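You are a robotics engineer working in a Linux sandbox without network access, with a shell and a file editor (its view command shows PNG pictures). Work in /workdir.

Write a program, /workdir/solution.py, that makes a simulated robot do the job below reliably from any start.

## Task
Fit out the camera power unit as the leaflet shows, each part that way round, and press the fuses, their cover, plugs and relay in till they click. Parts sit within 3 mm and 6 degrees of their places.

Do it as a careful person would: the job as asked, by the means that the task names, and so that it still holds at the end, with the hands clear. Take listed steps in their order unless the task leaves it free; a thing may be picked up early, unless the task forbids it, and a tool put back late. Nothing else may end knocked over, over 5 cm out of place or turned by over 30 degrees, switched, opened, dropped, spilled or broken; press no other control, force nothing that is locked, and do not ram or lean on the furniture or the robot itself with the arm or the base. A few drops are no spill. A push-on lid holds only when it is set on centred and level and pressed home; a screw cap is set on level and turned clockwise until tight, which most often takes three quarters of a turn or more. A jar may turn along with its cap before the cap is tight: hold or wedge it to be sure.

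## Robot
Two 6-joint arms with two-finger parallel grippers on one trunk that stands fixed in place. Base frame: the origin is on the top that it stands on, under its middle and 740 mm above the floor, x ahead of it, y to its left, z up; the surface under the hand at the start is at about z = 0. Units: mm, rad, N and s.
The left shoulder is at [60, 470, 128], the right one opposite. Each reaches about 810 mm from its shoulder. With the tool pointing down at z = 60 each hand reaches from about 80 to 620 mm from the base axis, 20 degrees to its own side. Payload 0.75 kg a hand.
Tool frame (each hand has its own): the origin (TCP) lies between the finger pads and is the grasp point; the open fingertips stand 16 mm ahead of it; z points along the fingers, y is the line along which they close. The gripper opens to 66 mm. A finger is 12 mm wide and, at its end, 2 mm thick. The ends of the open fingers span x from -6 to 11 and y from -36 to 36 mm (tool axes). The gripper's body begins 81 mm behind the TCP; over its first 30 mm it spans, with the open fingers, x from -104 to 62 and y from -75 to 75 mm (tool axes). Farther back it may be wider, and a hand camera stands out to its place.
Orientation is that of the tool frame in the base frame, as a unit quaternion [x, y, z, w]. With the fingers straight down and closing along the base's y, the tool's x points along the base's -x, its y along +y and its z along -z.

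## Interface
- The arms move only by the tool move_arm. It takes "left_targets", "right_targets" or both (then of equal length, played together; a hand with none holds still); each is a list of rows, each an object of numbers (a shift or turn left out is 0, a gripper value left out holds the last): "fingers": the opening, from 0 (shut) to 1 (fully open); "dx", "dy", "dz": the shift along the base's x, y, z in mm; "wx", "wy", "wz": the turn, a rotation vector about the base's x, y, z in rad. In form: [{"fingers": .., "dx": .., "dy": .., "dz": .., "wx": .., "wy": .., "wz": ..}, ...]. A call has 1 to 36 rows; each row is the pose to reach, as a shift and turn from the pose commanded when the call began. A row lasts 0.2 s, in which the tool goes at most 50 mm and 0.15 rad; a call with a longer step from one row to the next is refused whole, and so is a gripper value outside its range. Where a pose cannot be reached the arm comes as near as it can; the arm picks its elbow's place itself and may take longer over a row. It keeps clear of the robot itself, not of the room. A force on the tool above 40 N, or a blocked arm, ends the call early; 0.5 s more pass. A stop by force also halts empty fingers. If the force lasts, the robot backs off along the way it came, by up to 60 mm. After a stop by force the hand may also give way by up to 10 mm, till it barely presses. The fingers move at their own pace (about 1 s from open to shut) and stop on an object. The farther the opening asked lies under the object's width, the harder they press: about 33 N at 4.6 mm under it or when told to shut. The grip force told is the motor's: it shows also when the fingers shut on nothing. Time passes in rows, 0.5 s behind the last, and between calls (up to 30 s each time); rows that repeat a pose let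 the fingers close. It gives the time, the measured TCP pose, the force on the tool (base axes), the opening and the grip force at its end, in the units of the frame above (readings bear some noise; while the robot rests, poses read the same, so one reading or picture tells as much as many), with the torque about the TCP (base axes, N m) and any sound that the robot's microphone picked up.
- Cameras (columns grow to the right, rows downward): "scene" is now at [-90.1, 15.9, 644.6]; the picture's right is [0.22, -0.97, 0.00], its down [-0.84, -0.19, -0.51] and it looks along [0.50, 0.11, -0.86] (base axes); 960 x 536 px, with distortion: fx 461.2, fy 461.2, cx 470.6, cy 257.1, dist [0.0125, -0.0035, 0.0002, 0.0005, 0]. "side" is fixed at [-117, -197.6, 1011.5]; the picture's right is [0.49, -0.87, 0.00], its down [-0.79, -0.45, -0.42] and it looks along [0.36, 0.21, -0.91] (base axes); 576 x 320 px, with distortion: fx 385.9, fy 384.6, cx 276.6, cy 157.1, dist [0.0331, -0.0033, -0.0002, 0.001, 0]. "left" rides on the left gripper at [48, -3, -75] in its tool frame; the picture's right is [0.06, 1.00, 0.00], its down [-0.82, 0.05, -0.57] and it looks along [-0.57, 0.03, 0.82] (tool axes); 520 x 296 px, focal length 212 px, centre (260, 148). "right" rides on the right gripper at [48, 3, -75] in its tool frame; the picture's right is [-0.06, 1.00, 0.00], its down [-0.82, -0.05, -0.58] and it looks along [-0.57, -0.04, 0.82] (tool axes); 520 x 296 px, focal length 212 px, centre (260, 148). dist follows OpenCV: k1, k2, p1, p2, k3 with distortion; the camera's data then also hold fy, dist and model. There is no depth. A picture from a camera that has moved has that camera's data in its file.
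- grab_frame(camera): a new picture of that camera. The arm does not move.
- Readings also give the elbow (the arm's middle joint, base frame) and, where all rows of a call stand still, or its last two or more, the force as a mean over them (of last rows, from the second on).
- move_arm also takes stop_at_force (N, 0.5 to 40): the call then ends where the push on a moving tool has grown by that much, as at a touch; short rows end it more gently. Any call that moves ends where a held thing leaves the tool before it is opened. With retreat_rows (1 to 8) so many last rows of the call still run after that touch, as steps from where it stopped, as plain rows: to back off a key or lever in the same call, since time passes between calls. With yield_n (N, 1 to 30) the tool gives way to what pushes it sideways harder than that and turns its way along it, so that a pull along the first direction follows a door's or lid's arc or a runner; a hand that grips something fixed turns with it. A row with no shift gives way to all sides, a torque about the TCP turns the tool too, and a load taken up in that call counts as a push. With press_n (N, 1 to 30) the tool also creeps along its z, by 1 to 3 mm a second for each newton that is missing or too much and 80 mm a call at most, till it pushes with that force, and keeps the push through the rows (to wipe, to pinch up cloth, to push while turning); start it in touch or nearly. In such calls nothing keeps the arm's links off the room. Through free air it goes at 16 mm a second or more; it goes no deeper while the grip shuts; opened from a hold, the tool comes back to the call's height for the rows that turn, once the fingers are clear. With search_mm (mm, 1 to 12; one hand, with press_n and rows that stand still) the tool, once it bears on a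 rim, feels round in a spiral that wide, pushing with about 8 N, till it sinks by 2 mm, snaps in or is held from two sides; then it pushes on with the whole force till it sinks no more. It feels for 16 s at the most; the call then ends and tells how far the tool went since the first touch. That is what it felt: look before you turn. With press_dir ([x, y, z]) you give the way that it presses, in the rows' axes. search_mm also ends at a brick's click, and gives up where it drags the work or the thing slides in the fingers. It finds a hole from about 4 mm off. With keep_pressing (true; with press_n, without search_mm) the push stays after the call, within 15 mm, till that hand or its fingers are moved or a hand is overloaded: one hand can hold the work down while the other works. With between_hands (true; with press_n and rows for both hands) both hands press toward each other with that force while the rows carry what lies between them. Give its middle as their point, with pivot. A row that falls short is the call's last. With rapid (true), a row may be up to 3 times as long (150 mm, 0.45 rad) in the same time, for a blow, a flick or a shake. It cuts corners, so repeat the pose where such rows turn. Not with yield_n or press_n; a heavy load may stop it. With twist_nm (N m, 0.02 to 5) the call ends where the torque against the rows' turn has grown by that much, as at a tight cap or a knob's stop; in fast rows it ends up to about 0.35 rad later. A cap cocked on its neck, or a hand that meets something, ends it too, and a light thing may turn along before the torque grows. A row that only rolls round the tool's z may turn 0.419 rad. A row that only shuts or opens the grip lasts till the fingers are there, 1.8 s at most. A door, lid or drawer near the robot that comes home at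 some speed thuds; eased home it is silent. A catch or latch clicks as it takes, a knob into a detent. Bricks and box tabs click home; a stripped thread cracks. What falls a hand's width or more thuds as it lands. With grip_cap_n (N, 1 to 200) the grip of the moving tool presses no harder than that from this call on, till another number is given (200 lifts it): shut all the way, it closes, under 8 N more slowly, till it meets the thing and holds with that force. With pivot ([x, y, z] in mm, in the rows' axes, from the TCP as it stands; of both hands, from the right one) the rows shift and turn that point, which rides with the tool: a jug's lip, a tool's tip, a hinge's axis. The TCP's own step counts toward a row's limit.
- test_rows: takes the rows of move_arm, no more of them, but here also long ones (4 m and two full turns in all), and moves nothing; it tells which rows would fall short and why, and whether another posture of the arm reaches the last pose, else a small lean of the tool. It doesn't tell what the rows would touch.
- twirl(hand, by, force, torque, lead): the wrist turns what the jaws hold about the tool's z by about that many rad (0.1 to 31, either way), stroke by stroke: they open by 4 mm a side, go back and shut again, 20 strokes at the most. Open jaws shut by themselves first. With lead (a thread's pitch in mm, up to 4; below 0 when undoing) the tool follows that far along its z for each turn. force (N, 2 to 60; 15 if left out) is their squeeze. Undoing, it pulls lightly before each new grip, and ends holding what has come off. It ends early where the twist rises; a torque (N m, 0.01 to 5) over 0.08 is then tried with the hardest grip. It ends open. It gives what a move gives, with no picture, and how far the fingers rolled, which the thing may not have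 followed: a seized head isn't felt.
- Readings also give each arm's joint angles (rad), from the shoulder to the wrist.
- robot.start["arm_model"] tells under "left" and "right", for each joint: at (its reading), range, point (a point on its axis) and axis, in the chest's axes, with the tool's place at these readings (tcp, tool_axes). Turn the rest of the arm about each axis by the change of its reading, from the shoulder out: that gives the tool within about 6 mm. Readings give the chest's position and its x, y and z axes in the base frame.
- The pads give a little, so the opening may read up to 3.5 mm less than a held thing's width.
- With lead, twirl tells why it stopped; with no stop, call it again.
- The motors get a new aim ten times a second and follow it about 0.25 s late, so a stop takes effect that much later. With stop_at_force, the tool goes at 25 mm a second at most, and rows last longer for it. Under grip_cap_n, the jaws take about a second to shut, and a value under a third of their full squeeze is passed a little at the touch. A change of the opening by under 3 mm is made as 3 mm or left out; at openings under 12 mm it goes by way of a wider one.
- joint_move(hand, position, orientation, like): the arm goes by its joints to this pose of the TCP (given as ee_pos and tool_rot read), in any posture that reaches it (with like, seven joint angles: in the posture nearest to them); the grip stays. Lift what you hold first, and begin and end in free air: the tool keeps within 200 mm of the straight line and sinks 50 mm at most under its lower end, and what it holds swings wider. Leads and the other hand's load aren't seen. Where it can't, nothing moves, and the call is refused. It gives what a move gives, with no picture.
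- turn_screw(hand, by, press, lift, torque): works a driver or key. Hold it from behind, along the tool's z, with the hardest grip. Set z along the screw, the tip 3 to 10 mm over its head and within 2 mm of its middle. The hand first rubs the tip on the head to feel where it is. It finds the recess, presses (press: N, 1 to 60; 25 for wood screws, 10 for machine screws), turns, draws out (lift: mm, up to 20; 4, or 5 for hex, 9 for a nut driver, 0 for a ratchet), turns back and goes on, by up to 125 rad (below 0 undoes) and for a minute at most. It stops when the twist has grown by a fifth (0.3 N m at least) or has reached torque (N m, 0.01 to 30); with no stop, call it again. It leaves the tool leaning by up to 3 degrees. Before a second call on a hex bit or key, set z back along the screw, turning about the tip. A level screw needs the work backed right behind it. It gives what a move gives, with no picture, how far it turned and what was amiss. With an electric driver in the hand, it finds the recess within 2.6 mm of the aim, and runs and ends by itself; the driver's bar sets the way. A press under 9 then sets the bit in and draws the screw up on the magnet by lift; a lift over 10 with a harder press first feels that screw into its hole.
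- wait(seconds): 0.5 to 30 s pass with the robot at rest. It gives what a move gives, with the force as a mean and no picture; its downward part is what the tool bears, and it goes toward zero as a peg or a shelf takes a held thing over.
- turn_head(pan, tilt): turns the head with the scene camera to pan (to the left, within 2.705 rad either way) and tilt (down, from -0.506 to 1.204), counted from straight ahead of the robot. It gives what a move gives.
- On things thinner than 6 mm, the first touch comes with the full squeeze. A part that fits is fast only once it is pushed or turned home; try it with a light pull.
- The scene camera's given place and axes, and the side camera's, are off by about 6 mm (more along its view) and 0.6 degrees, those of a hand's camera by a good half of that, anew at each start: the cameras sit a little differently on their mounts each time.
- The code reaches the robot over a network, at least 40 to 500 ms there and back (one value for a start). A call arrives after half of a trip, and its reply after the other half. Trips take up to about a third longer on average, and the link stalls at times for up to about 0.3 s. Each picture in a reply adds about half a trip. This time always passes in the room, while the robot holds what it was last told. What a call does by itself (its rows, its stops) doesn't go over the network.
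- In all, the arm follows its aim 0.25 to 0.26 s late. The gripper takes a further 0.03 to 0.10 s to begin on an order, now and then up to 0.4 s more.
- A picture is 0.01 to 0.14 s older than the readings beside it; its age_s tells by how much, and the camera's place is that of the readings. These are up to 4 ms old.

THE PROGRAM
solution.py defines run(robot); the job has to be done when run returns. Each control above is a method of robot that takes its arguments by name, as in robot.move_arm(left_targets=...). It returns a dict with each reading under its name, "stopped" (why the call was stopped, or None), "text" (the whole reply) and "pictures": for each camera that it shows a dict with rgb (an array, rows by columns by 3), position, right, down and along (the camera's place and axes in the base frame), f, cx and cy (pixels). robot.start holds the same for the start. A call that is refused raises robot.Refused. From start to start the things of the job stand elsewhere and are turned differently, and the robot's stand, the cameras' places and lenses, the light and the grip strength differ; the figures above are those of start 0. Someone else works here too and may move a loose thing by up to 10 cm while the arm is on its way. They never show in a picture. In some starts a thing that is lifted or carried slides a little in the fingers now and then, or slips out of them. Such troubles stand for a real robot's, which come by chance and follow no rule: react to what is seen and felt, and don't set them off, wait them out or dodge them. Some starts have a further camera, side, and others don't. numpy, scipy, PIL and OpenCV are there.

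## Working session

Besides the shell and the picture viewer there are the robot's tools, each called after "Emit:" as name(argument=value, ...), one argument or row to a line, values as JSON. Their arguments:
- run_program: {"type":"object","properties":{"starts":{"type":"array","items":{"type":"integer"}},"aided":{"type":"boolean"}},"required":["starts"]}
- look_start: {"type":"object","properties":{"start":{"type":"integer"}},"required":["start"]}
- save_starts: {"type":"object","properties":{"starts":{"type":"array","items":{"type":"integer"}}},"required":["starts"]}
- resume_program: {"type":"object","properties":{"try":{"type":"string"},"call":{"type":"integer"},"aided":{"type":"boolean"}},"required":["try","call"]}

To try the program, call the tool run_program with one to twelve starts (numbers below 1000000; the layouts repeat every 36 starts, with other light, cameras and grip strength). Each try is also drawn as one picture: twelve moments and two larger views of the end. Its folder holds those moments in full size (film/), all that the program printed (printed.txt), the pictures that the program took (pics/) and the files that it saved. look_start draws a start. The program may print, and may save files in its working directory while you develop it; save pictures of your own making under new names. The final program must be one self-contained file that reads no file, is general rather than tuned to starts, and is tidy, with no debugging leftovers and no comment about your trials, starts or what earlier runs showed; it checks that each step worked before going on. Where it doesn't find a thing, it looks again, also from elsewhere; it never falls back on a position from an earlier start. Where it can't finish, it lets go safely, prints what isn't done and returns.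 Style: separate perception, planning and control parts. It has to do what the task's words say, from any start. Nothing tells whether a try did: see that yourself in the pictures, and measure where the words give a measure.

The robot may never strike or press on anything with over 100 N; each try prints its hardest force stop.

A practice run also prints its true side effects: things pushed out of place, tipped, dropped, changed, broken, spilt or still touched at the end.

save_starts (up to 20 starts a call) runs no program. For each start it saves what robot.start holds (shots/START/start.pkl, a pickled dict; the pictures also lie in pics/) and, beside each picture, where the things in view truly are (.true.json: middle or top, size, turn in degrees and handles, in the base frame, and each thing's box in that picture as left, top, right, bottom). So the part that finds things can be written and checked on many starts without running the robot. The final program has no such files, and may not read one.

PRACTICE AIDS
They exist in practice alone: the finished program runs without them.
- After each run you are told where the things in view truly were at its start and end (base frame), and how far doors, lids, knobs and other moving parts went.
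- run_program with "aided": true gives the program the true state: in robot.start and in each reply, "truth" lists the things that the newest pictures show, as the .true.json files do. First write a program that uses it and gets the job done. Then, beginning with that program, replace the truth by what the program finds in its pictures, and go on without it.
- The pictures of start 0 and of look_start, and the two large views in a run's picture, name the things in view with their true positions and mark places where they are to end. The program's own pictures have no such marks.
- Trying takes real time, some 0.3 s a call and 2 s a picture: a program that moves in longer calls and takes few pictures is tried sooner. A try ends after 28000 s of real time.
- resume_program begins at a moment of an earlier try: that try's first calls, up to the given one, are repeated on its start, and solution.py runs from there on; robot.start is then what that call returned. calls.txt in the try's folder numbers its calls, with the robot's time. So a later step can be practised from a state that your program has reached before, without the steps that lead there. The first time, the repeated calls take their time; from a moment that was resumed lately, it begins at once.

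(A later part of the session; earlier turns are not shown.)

View /workdir/view/a.png

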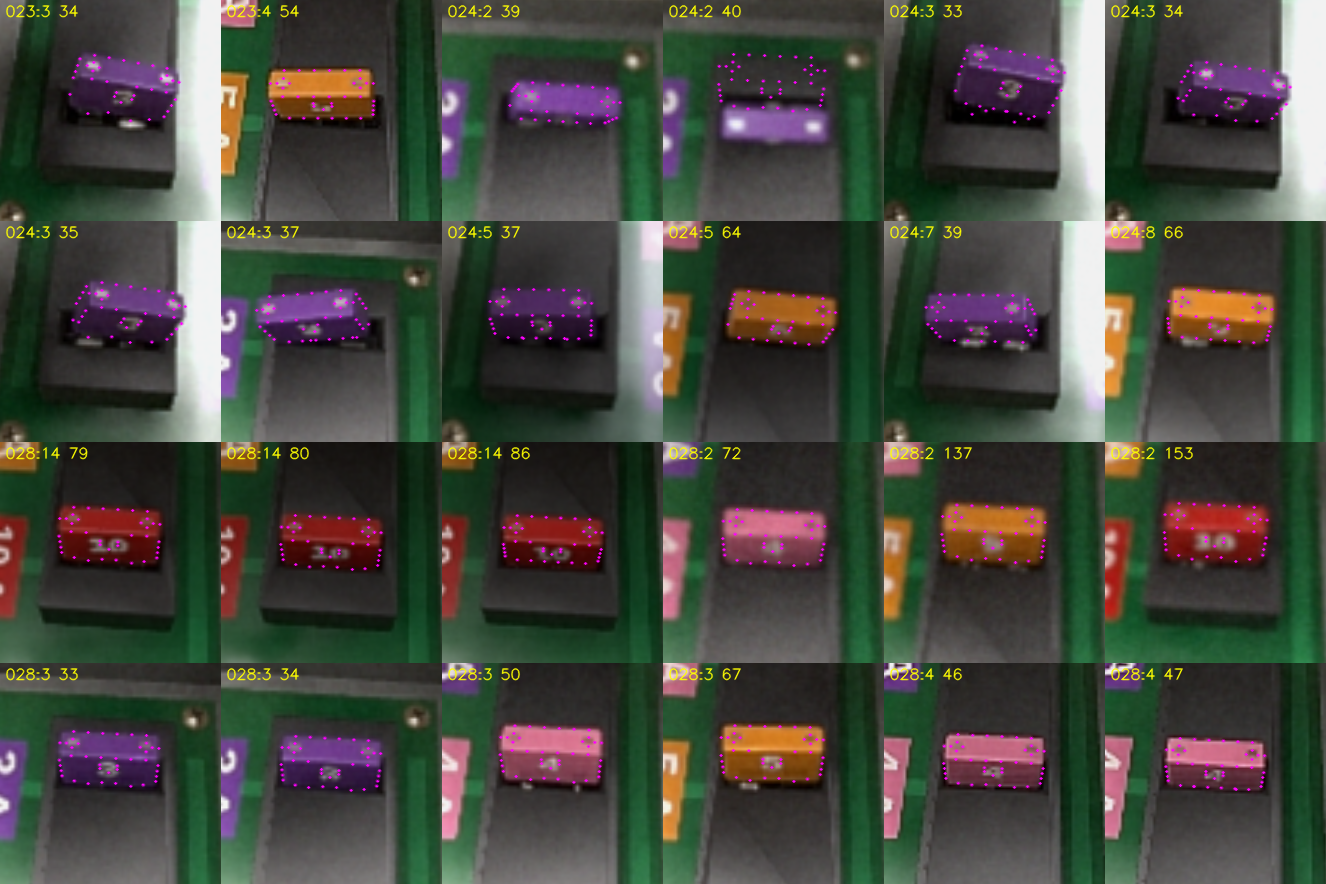

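```bash
cd /workdir && wc -l src/*.py && cat src/70_job.py
```

```text
    90 src/10_geometry.py
    92 src/20_kinematics.py
   218 src/30_shapes.py
   262 src/40_vision.py
    96 src/42_hand.py
    91 src/44_parts.py
   208 src/46_survey.py
    91 src/48_scene.py
   191 src/50_planning.py
   178 src/52_grips.py
   258 src/60_control.py
   363 src/70_job.py
  2138 total


# ======================================================================================
# The job
# ======================================================================================

ATTEMPTS = 8


class Job:
    """Takes the leaflet's steps in their order, and checks each before the next."""

    def __init__(self, robot):
        self.scene = Scene()
        self.cell = Cell(robot, self.scene)
        self.left, self.hold = self.cell.arms["left"], None

    def run(self):
        for parts in (self.scene.parts[:self.scene.parts.index(self.scene.cover)], self.scene.parts):
            for _ in range(3):
                if not all(part.done or self.attempt(self.fit, part) for part in parts):
                    return
                for part in self.scene.within_reach():
                    self.attempt(self.check, part)
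                if all(part.done for part in parts):
                    break
            else:
                return

    def attempt(self, step, *arguments):
        for earlier in range(ATTEMPTS):
            try:
                if earlier:
                    self.get_clear()
                    self.cell.survey()
                step(*arguments)
                return True
            except (Trouble, self.cell.robot.Refused) as trouble:
                trace("TROUBLE", trouble)  #dev
        return False

    def finish(self):
        self.get_clear()
        for side in self.cell.arms:
            self.attempt(self.cell.park, side)
        missing = [part.kind.name for part in self.scene.parts if not part.done]
        print("Not done: " + ", ".join(missing) if missing else "All parts are fitted.")

    def get_clear(self):
        """After trouble: lays down what is held, and takes the hands out of touch."""
        hold = self.hold
        try:
            if hold is not None and hold.arm.set_gap(0) and hold.arm.gap > 2:
                hold.arm.rise(max(5.0, 45 - hold.pose[2, 3]))
                self.put(spare_place(self.cell.planners[hold.arm.side], hold.part, hold.origin, hold.tool, hold.grip.width))
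        except (Trouble, self.cell.robot.Refused) as trouble:
            trace("TROUBLE in clearing", trouble)  #dev
            pass
        if self.hold is not None:
            self.hold.part.last_seen = apply(self.hold.pose, self.hold.part.shape.centre)
            self.let_go()
        for arm in self.cell.arms.values():
            if arm.pose[2, 3] < 70:
                arm.rise(70 - arm.pose[2, 3])

    def fit(self, part):
        checkpoint("fit " + part.kind.name, self)  #dev
        if not part.seated:
            self.find(part)
            for _ in range(4):
                move = self.choose(part)
                if move is None:
                    break
                self.pick(part, move)
                if move.place is None:
                    self.insert()
                    break
                self.put(move.place)
            else:
                raise Trouble("it can't be brought into a hold that fits")
        self.secure(part)

    def check(self, part):
        checkpoint("check " + part.kind.name, self)  #dev
        if part.seated:
            self.secure(part)

    # Finding

    def find(self, part):
        """Gets a rough pose of the part: from the head, else by going over the table with the hands."""
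        self.cell.survey()
        if self.scene.chassis.pose is None:
            raise Trouble("the chassis is not in sight")
        self.cell.calibrate("left")
        for place in self.hiding_places(part) if part.pose is None else ():
            side = "left" if place[1] > -80 else "right"
            self.cell.calibrate(side)
            try:
                overview = Overview(self.cell.view(side, place, 230))
            except Trouble:
                continue
            keep("search " + part.kind.name, overview.picture)  #dev
            allowed = self.scene.open_cells(overview, [self.scene.chassis])
            part.pose = find_parts(overview, [part], allowed, self.scene.missed, 0.5).get(part)
            if part.pose is not None:
                break
        if part.pose is None:
            self.scene.missed.clear()
            raise Trouble("it is nowhere to be seen")

    def hiding_places(self, part):
        places = [] if part.last_seen is None else [part.last_seen]
        places += [thing.centre for thing in self.scene.stand()] + [self.scene.chassis.centre]
        rows = [(x, y, 0) for row, y in enumerate(range(540, -400, -170)) for x in (110, 280, 450)[::(-1) ** row]]
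        return [np.r_[place[:2], 10.0] for place in places + rows]

    def choose(self, part):
        """Measures the part with the hand that is to take it, and plans that move; None if it turns out to be in its seat."""
        planners, chassis = self.cell.planners, self.scene.chassis
        side = "left" if any(picks(planners["left"], "left", part, part.pose, False)) else None
        side = side or ("left" if part.centre[1] > -40 else "right")
        self.locate(side, part)
        for seat in seats_of(part, np.eye(4)):
            off = step_between(chassis.pose @ seat, part.pose)
            if np.linalg.norm(off[:2]) < 2.5 and off[2] < part.kind.rim - 2 and np.linalg.norm(off[3:]) < 10 * DEG:
                part.seat, part.seated = seat, True
                return None
        move = next_move(planners, ["left", "right"], part, chassis.pose)
        if move is not None and move.side != side:
            self.locate(move.side, part)
            move = next_move(planners, [move.side], part, chassis.pose)
        if move is None:
            raise Trouble("there is no way to take it")
        return move

    def locate(self, side, part):
        """Measures a part's pose from two sides, and from a third where its two ends are hard to tell apart."""
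        self.cell.calibrate(side)
        kind, centre, pictures = part.kind, part.centre, []
        part.last_seen = centre
        while len(pictures) < 3:
            pictures.append(self.cell.view(side, centre, 145 if kind.small else 205, pictures, [part]))
            if len(pictures) > 1:
                score, lead, fit = recognise(pictures, kind, centre, 16)
                tint = np.mean([colour_match(picture, kind, fit.pose) for picture in pictures])
                trace("located", kind.name, side, "score", score, "lead", lead, "tint", tint, fit.share, fit.count, apply(fit.pose, part.shape.centre), fit.pose[2, :3], "was", centre)  #dev
                if lead > 0.1 or (score > 0.5 and lead > 0.04):
                    break
        for picture in pictures: keep("look " + kind.name, picture, [(kind.name, fit.pose)])  #dev
        if score < (0.4 if kind.small else 0.25) or fit.share < 0.45 or tint < 0.03:
            self.scene.missed.append((kind, centre))
            raise Trouble("it is not where it seemed to be")
        part.pose, part.doubt = fit.pose, 0.0
        self.scene.sight_neighbours(pictures, part)

    # Taking and laying down

    def pick(self, part, move):
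        arm, grip, shape = self.cell.arms[move.side], move.grip, part.kind.fine
        trace("pick", part.kind.name, move.side, "cost", move.cost, "gap", move.gap, "depth", grip.depth, "width", grip.width, (part.pose @ grip.pose)[:3, 2], "staged" if move.place is not None else "")  #dev
        self.cell.travel(move.side, shift(z=grip.depth + 14) @ part.pose @ grip.pose, move.gap)
        picture = arm.look()
        fit = fit_closely(picture, shape, part.pose, [1.5, 1.5, 0.3], 0.015, picture.pose[:3, :3])
        trace("  above", fit.share, step_between(part.pose, fit.pose) * D, "ev", evidence(picture, shape, fit.pose))  #dev
        keep("above " + part.kind.name, picture, [(part.kind.name, fit.pose)])  #dev
        if evidence(picture, shape, fit.pose) < 0.3:
            raise Trouble("it is no longer there")
        part.pose, goal = fit.pose, fit.pose @ grip.pose
        for height in (grip.depth + 3, 2.5, -0.7, -1.2, -2.0):
            if not arm.move(shift(z=height) @ goal, 6, free=height > 0):
                raise Trouble("the hand met something on its way down")
            if height < 0 and step_between(goal, arm.pose)[2] < 0.2 * grip.depth:
                break
        off = step_between(np.eye(4), inverse(goal) @ arm.pose)
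        trace("  down", height, step_between(goal, arm.pose) * D, arm.force)  #dev
        if step_between(goal, arm.pose)[2] > 0.7 * grip.depth:
            raise Trouble("the fingers do not get down beside it")
        grasp = grip.pose @ shift(off[0], 0, off[2]) @ turn(1, off[4])
        self.hold = hold = Hold(arm, part, grip, part.pose, grasp, grasp)
        arm.set_gap(0)
        trace("  shut", arm.gap, step_between(goal, arm.pose) * D)  #dev
        if not hold.firm():
            self.let_go()
            raise Trouble("the fingers did not shut on it as they should")
        arm.move(shift(z=22) @ goal, 6)
        self.hear(part)
        part.seated = part.clicked = False
        self.regard(1.0)
        hold.grasp = hold.tool

    def regard(self, doubt):
        """Looks at the held part and notes how it sits in the fingers; gives the picture."""
        hold = self.hold
        if not hold.firm():
            raise Trouble("it has slipped out")
        picture = hold.arm.look(hold.grip.width + 2.5)
        downs = np.unique([[0, 0, -1], (-hold.pose[:3, :3] @ hold.origin[2, :3]).round(1)], axis=0)
        slides = [down * length for down in downs for length in (-4, *np.arange(3, hold.grip.depth + 5, 2.5))]
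        score, hold.part.pose = fit_held(picture, hold.arm.pose, hold.part.kind.fine, hold.grasp, doubt, slides)
        hold.tool = inverse(hold.part.pose) @ hold.arm.pose
        slid = np.linalg.norm(apply(inverse(hold.tool) - inverse(hold.grasp), hold.part.shape.centre)) > 3.5
        hold.loose |= slid or score < 0.25
        trace("  held", hold.arm.gap, "SLID" if slid else "LOOSE" if hold.loose else "", step_between(inverse(hold.grasp), inverse(hold.tool)) * D, "ev", score)  #dev
        keep("held " + hold.part.kind.name, picture, [(hold.part.kind.name, hold.part.pose)], tool=hold.arm.pose, gap=hold.arm.gap, grasp=hold.grasp, doubt=doubt, chassis=self.scene.chassis.pose)  #dev
        if slid:
            hold.grasp = hold.tool
        return picture

    def put(self, place):
        hold = self.hold
        self.cell.travel(hold.arm.side, shift(z=14) @ place @ hold.tool, None, hold)
        self.regard(0.7)
        for height in (3, -0.7):
            hold.arm.move(shift(z=height) @ place @ hold.tool, 5, free=height > 0)
        hold.part.pose = place
        self.let_go()

    def let_go(self):
        hold, self.hold = self.hold, None
        hold.arm.set_gap(min(FULL_GAP, max(hold.arm.gap, hold.grip.width) + 9))
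        hold.arm.rise(hold.grip.depth + 18, 6)

    # Fitting

    def insert(self):
        """Sets the held part into its seat, and lets it go once it is caught there."""
        hold, arm, chassis = self.hold, self.left, self.scene.chassis
        part, kind = hold.part, hold.part.kind
        way = best_seat(self.cell.planners["left"], part, chassis.pose, hold.tool, hold.grip.width)[0]
        if way is None:
            raise Trouble("held like this, it does not go into its seat")
        part.seat = seats_of(part, np.eye(4))[way]

        def goal(height):
            return shift(z=height) @ chassis.pose @ part.seat @ hold.tool

        def aim_anew():
            if not self.scene.sight_chassis(self.regard(0.5)):
                raise Trouble("the chassis is not where it was")
            trace("  off seat", off() * D, arm.force, truth_note(self, part))  #dev

        def off():
            return step_between(goal(0), arm.pose)

        def caught():
            return off()[2] < kind.rim if self.hear(part) else -3 < off()[2] < kind.catch and np.linalg.norm(off()[:2]) < 3

        def lower():
            for height in kind.rim + np.array([3, 2, 1, 0.5]):
                if not arm.move(goal(height), 4) or np.linalg.norm(off()[:2]) < 0.6 or off()[2] > height + 3:
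                    break
            trace("  lined up", height, off() * D)  #dev
            for height in np.arange(kind.rim - 2, kind.entry - 3, -2.5):
                if not arm.move(goal(height), 3, free=False) or off()[2] > height + 3.5:
                    break
            trace("  lowered", height, off() * D, arm.force)  #dev
            if not kind.thin and not caught():
                arm.feel_in(10 if kind.clicks else 6)
            if kind.clicks and not self.hear(part) and off()[2] < kind.rim - 1.5:
                self.bear_down(part, shift(z=off()[2]) @ goal(0), 21 if kind.thin else 16, goal(-1 if kind.thin else -3))

        self.cell.travel("left", goal(kind.rim + 14), None, hold)
        checkpoint("insert " + kind.name, self)  #dev
        for step in (lambda: arm.move(goal(kind.rim + 6), 4), lower, lambda: arm.rise(kind.rim + 12 - off()[2], 4)) * 4:
            aim_anew()
            if caught():
                arm.push(arm.pose, 3)
                part.seated = True
                return self.let_go()
            if hold.loose:
                raise Trouble("it has moved in the fingers")
            step()
        raise Trouble("it does not find its way into its seat")

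    def hear(self, part):
        """Whether the part at hand has clicked in. After a pop no part is trusted to be fast."""
        while self.left.sounds:
            sound = self.left.sounds.pop(0)
            for other in self.scene.within_reach() if sound == "pop" else ():
                other.clicked = False
            part.clicked |= sound == "snap"
        return part.clicked

    def bear_down(self, part, pose, most, lowest):
        """Pushes harder and harder, up to this force, till the part clicks or the tool sinks to its lowest pose."""
        arm, clicked, lean = self.left, self.hear(part), np.zeros(2)
        for force in range(6, most + 1, 5):
            going = arm.push(shift(*lean) @ pose, force)
            trace("  push", force, step_between(lowest, arm.pose) * D, arm.force, lean)  #dev
            if not going or np.linalg.norm(arm.force) > 32 or self.hear(part) > clicked or arm.pose[2, 3] < lowest[2, 3]:
                break
            lean = np.clip(lean - 0.7 * step_between(pose, arm.pose)[:2], -3, 3)

    def inspect(self, part):
        """Measures a part in the chassis; gives its step from its seat, or None if it doesn't show there."""
        picture = self.left.look()
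        if not self.scene.sight_chassis(picture):
            raise Trouble("the chassis is not where it was")
        seat, shape = self.scene.chassis.pose @ part.seat, part.kind.fine
        picture = picture.without([other for other in self.scene.within_reach() if hides(other, part, picture)])
        poses = [fit_closely(picture, shape, shift(z=height) @ seat, [1, 1, 3], 0.03).pose for height in (0, 3, 6, 9)]
        scores = [evidence(picture, shape, pose) for pose in poses]
        part.pose = poses[int(np.argmax(scores))]
        trace("  inspect", part.kind.name, step_between(seat, part.pose) * D, "ev", (100 * np.array(scores)).astype(int), truth_note(self, part))  #dev
        keep("inspect " + part.kind.name, picture, [(part.kind.name, part.pose), ("chassis", self.scene.chassis.pose)])  #dev
        trusted = self.hear(part) or not part.kind.small or max(scores) + likeness(picture, shape, part.pose) > 0.7
        return step_between(seat, part.pose) if trusted and max(scores) > 0.35 else None

    def secure(self, part):
        """Checks a part that was let go in its seat, and presses it till it is fast; takes it out again if it won't be."""
        seat, kind = self.scene.chassis.pose @ part.seat, part.kind
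        tool, gap = pressing_tool(self.cell.planners["left"], part, seat, self.left.q)
        self.cell.travel("left", shift(z=26) @ seat @ tool, FULL_GAP)
        for presses in range(3):
            off = self.inspect(part)
            if off is None:
                part.seated, part.done, part.last_seen = False, False, part.centre
                raise Trouble("it is not in its seat")
            fast = not kind.clicks or (self.hear(part) and (presses or part.done)) or (presses == 2 and off[2] < 1.3)
            if fast and off[2] < 2.8:
                part.clicked, part.done = kind.clicks, True
                return
            if kind.clicks and presses < 2:
                self.press(part, tool, gap, max(0.0, off[2]))
        part.done = False
        self.refit(part)

    def press(self, part, tool, gap, above):
        arm, goal = self.left, self.scene.chassis.pose @ part.seat @ tool
        arm.move(shift(z=above + 12) @ goal, 6)
        arm.set_gap(gap)
        for height in (above + 6, above + 2, above):
            arm.move(shift(z=height) @ goal, 4, free=height > above)
        self.bear_down(part, goal, 11 if self.hear(part) else 26, shift(z=-4) @ goal)
        arm.rise(26 - step_between(goal, arm.pose)[2], 6)
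        arm.set_gap(FULL_GAP)

    def refit(self, part):
        """Lifts a part that sits badly, and sets it in once more."""
        move = fitting_move(self.cell.planners["left"], part, part.pose, self.scene.chassis.pose)
        if move is not None:
            self.pick(part, move)
            self.insert()
        raise Trouble("it did not sit right")


def hides(other, part, picture):
    """Whether one part stands between the camera and another."""
    eye = picture.pose[:3, 3]
    rays = (apply(part.pose, part.shape.corners) - eye) @ other.pose[:3, :3]
    return other is not part and (other.shape.cast(apply(inverse(other.pose), eye), rays)[0] < 1).any()


def run(robot):
    robot = Counted(robot)  #dev
    job = Job(robot)
    job = resumed(job)  #dev
    try:
        job.run()
    finally:
        job.finish()
        judge(robot)  #dev
```

```bash
cd /workdir && cat src/60_control.py
```

```text
# ======================================================================================
# Control
# ======================================================================================

class Trouble(Exception):
    """A step that did not work out."""


STIFFNESS = np.array([147.0, 240.0, 290.0, 72.0, 105.0, 9.0])


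class Friction:
    """Each joint trails its command: it rests `sag` past it, less `play` in the way that it last moved."""

    DRIFT = np.array([0.0015, 0.006, 0.004, 0.003, 0.003, 0.002])
    NOISE = np.array([0.001, 0.0015, 0.0018, 0.003, 0.0025, 0.003])

    def __init__(self):
        self.state = np.c_[np.zeros(6), [0.003, 0.018, 0.008, 0.004, 0.005, 0.004]]
        self.doubt = np.array([np.diag([size, size / 2]) ** 2 for size in self.DRIFT])

    @property
    def play(self):
        return self.state[:, 1]

    def sag(self, q):
        usual = np.array([0, -0.005, 0.006, 0, 0.001, 0]) + [0, 0.0032, 0, 0.022, 0.005, 0] * Kinematics.weight_torques(q)
        return usual + self.state[:, 0]

    def command(self, q, ways):
        return q - self.sag(q) + ways * self.play

    def forget(self, amount):
        self.doubt += np.array([np.diag([size, size / 5]) ** 2 for size in self.DRIFT * min(amount + 0.25, 1.5)])

    def learn(self, q, command, ways):
        misses = np.clip(command - self.command(q, ways), -0.03, 0.03)
        for joint in np.flatnonzero(ways):
            slope = np.array([1.0, -ways[joint]])
            gain = self.doubt[joint] @ slope / (slope @ self.doubt[joint] @ slope + self.NOISE[joint] ** 2)
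            self.state[joint] -= gain * misses[joint]
            self.doubt[joint] -= np.outer(gain, slope @ self.doubt[joint])
        self.state[:, 1] = np.clip(self.play, 0.001, 0.03)


class Arm:
    """Moves one arm by its true pose, with the joints' friction made up for."""

    def __init__(self, robot, side):
        self.robot, self.side = robot, side
        self.kinematics, self.friction = Kinematics(side), Friction()
        self.sounds = []
        self.note(robot.start)
        self.kinematics.note_camera(self.read_pose, robot.start["pictures"][side]["position"])
        self.aim, self.sure = self.read_pose, False

    def note(self, reply):
        trace_text(reply)  #dev
        self.reply = reply
        self.read_pose = make_pose(reply[f"{self.side}_ee_pos"], Rotation.from_quat(reply[f"{self.side}_tool_rot"]).as_matrix())
        self.q = self.kinematics.read_joints(self.read_pose)
        self.gap = reply[f"{self.side}_finger_gap"]
        self.force = np.array(reply[f"{self.side}_wrist_force"])
        self.listen(reply)

    def listen(self, reply):
        for line in reply.get("text", "").splitlines():
            if line.startswith("heard"):
                self.sounds += line.replace(",", " ").split()[1:]

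    @property
    def pose(self):
        return self.kinematics.true_pose(self.q)

    def look(self, gap=None):
        """A picture from the hand, placed where the camera truly is, with the fingers hidden."""
        reply = self.robot.grab_frame(camera=self.side)
        self.listen(reply)
        picture = Picture.develop(reply["pictures"][self.side])
        self.q = self.kinematics.read_joints(picture.pose @ inverse(self.kinematics.read_mount))
        picture.pose = self.pose @ self.kinematics.mount
        picture.hidden = finger_mask(picture, self.kinematics.mount, gap or self.gap)
        return picture

    def settle(self):
        """Gives the arm an absolute aim in free air, so that the aim is known again."""
        aim = self.kinematics.read_pose(self.friction.command(self.q, 0))
        try:
            self.note(self.robot.joint_move(hand=self.side, position=aim[:3, 3].tolist(),
                                            orientation=Rotation.from_matrix(aim[:3, :3]).as_quat().tolist()))
        except self.robot.Refused as refusal:
            trace("REFUSED", refusal)  #dev
            return
        self.aim, self.sure = aim, not self.reply["stopped"]

    def send(self, poses, gap=None, **options):
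        """Plays aims as rows; False where the arm was stopped or fell short."""
        aims = [self.aim]
        for pose in poses:
            start, step = aims[-1], step_between(aims[-1], pose)
            parts = int(max(np.linalg.norm(step[:3]) / 48, np.linalg.norm(step[3:]) / 0.145)) + 1
            aims += [moved(start, step * (part + 1) / parts) for part in range(parts)]
        aims = aims[1:]
        while aims:
            rows = []
            while aims and len(rows) < 36 and np.linalg.norm((step := step_between(self.aim, aims[0]))[3:]) < 2.8:
                last = aims.pop(0)
                rows.append(dict(zip(("dx", "dy", "dz", "wx", "wy", "wz"), step.round(5).tolist())))
                if gap is not None:
                    rows[-1]["fingers"] = float(np.clip(gap / FULL_GAP, 0, 1))
            self.note(self.robot.move_arm(**{f"{self.side}_targets": rows}, **options))
            self.aim = last
            if self.reply["stopped"] or "out of reach" in self.reply["text"]:
                self.aim, self.sure = self.read_pose, False
                return False
        return True

    def follow(self, path, gap=None, free=True):
        """Goes through the joint readings, a row each; a move through free air tells more about the friction."""
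        anchor, ways, commands = self.q.copy(), np.zeros(6), []
        for q in path:
            moving = abs(q - anchor) > 0.001
            ways[moving], anchor[moving] = np.sign(q - anchor)[moving], q[moving]
            commands.append(self.friction.command(q, ways))
        self.friction.forget(abs(path[-1] - self.q).max())
        done = self.send([self.kinematics.read_pose(command) for command in commands + commands[-1:]], gap)
        if done and free and self.sure:
            self.friction.learn(self.q, commands[-1], ways)
        return done

    def move(self, goal, speed=12.0, **options):
        """A short straight move; speed is per row."""
        path = straight_path(self.kinematics, self.pose, goal, speed)
        return path is not None and self.follow(path, **options)

    def push(self, pose, force):
        """Bears down with the fingertips, with about this force once the tool has come to the pose."""
        q = self.kinematics.true_joints(pose)
        torques = self.kinematics.jacobian(q).T @ np.r_[0, 0, -force, np.cross(pose[:3, :3] @ TIP, [0, 0, -force])] / 1000
        aim = self.kinematics.read_pose(self.friction.command(q, np.clip(torques / 0.5, -1, 1)) + torques / STIFFNESS)
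        return self.send([moved(self.aim, step_between(self.aim, aim) * share) for share in (0.5, 1, 1, 1)])

    def feel_in(self, force):
        """Feels round in a small spiral, with the held part on a rim, till the part sinks."""
        self.send([self.aim] * 2, press_n=force, search_mm=4, press_dir=[0, 0, -1])
        self.aim, self.sure = self.read_pose, False
        trace("  felt in", self.pose[:3, 3], self.force)  #dev
        self.settle()
        trace("  settled", self.pose[:3, 3], self.force)  #dev

    def set_gap(self, gap):
        return self.send([self.aim], gap)

    def rise(self, height, speed=8.0):
        """Goes straight up, out of touch with anything."""
        goal = shift(z=height) @ self.pose
        for _ in range(3):
            self.move(goal, speed, free=False)
            if not self.sure:
                self.settle()
            if self.pose[2, 3] > goal[2, 3] - 5:
                break


@dataclass
class Hold:
    """A part in a hand. `grasp` is the tool's pose in the part's frame as it was taken, and `tool` as last seen."""
    arm: Arm
    part: Part
    grip: Grip
    origin: np.ndarray
    grasp: np.ndarray
    tool: np.ndarray
    loose: bool = False

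    @property
    def pose(self):
        return self.arm.pose @ inverse(self.tool)

    def firm(self):
        return abs(self.arm.gap + 1.5 - self.grip.width) < 3.5


class Cell:
    """Both arms, moved among what is known of the table. One works while the other waits at its side."""

    def __init__(self, robot, scene):
        self.robot, self.scene = robot, scene
        self.arms = {side: Arm(robot, side) for side in ("left", "right")}
        self.planners = {side: Planner(arm.kinematics, scene) for side, arm in self.arms.items()}
        self.calibrated, self.parked = set(), set()

    def travel(self, side, pose, gap=None, hold=None):
        self.park("right" if side == "left" else "left")
        self.parked.discard(side)
        self._go(self.arms[side], pose, gap, hold)

    def park(self, side):
        if side not in self.parked:
            self._go(self.arms[side], shift(300, 470 if side == "left" else -470, 250) @ DOWN, FULL_GAP)
            self.parked.add(side)

    def _go(self, arm, pose, gap, hold=None):
        balls, skip, speed = hand_balls(max(arm.gap, gap or 0)), [], 34.0
        if hold is not None:
            balls, skip, speed = np.vstack([balls, load_balls(hold.part.shape, hold.tool)]), [hold.part], 24.0
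        if not arm.sure:
            arm.settle()
        for margin in (12.0, 5.0) if arm.side in self.calibrated else (28.0, 14.0):
            path = self.planners[arm.side].route(arm.q, pose, balls, margin, speed, skip)
            if path is not None:
                if not arm.follow(path, gap):
                    raise Trouble("the arm was stopped on its way")
                return
        raise Trouble("the arm has no free way")

    def survey(self, pan=0.1):
        """Takes a picture of the whole table from the head, with both arms out of the way."""
        for side in self.arms:
            self.park(side)
        self.robot.turn_head(pan=pan, tilt=0.98)
        self.scene.update(Picture.develop(self.robot.grab_frame(camera="scene")["pictures"]["scene"]))

    def view(self, side, point, distance, earlier=(), skip=()):
        """A picture of a point from the hand, if possible from another side than the earlier pictures."""
        views = [view for farther in (0, 35) for view in self.planners[side].views(point, distance + farther, skip=skip)]
        views = views or self.planners[side].views(point, distance + 70, (-25, 0, 25, 45), 8.0, skip)
        view = best_view(views, self.arms[side].q, [unit(picture.pose[:3, 3] - point) for picture in earlier])
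        if view is None:
            raise Trouble("the hand's camera can't get a view")
        self.travel(side, view.pose, FULL_GAP)
        return self.arms[side].look()

    def calibrate(self, side):
        """Learns where a hand truly is, from pictures of the chassis; the left hand's findings set the frame."""
        if side in self.calibrated:
            return
        arm, chassis = self.arms[side], self.scene.chassis.pose
        views = [view for target in apply(chassis, [[-40, 60, 15], [-40, -60, 15], [30, 0, 15]]) for distance in (165, 230)
                 for view in self.planners[side].views(target, distance, (-25, 0, 25, 45), 24) if view.blocked > -4]
        shots = []
        for view in spread_views(views, arm.q, 10):
            self.travel(side, view.pose, FULL_GAP)
            picture = arm.look()
            shots.append((arm.q, picture))
        found = shots and calibrate(arm.kinematics, shots, arm.gap, chassis, self.scene.seated())
        if not shots or found is None or np.linalg.norm((found - chassis)[:3, 3]) > 40:
            arm.kinematics.errors = Kinematics.USUAL_ERRORS
            for q, picture in shots: keep("cal " + side, picture, [("chassis", found)], q=q)  #dev
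            raise Trouble("the hand's camera does not find the chassis")
        trace("calibrated", side, step_between(chassis, found))  #dev
        if side == "left":
            self.scene.anchor(found)
        else:
            arm.kinematics.move_foot(chassis @ inverse(found))
        self.calibrated.add(side)
```

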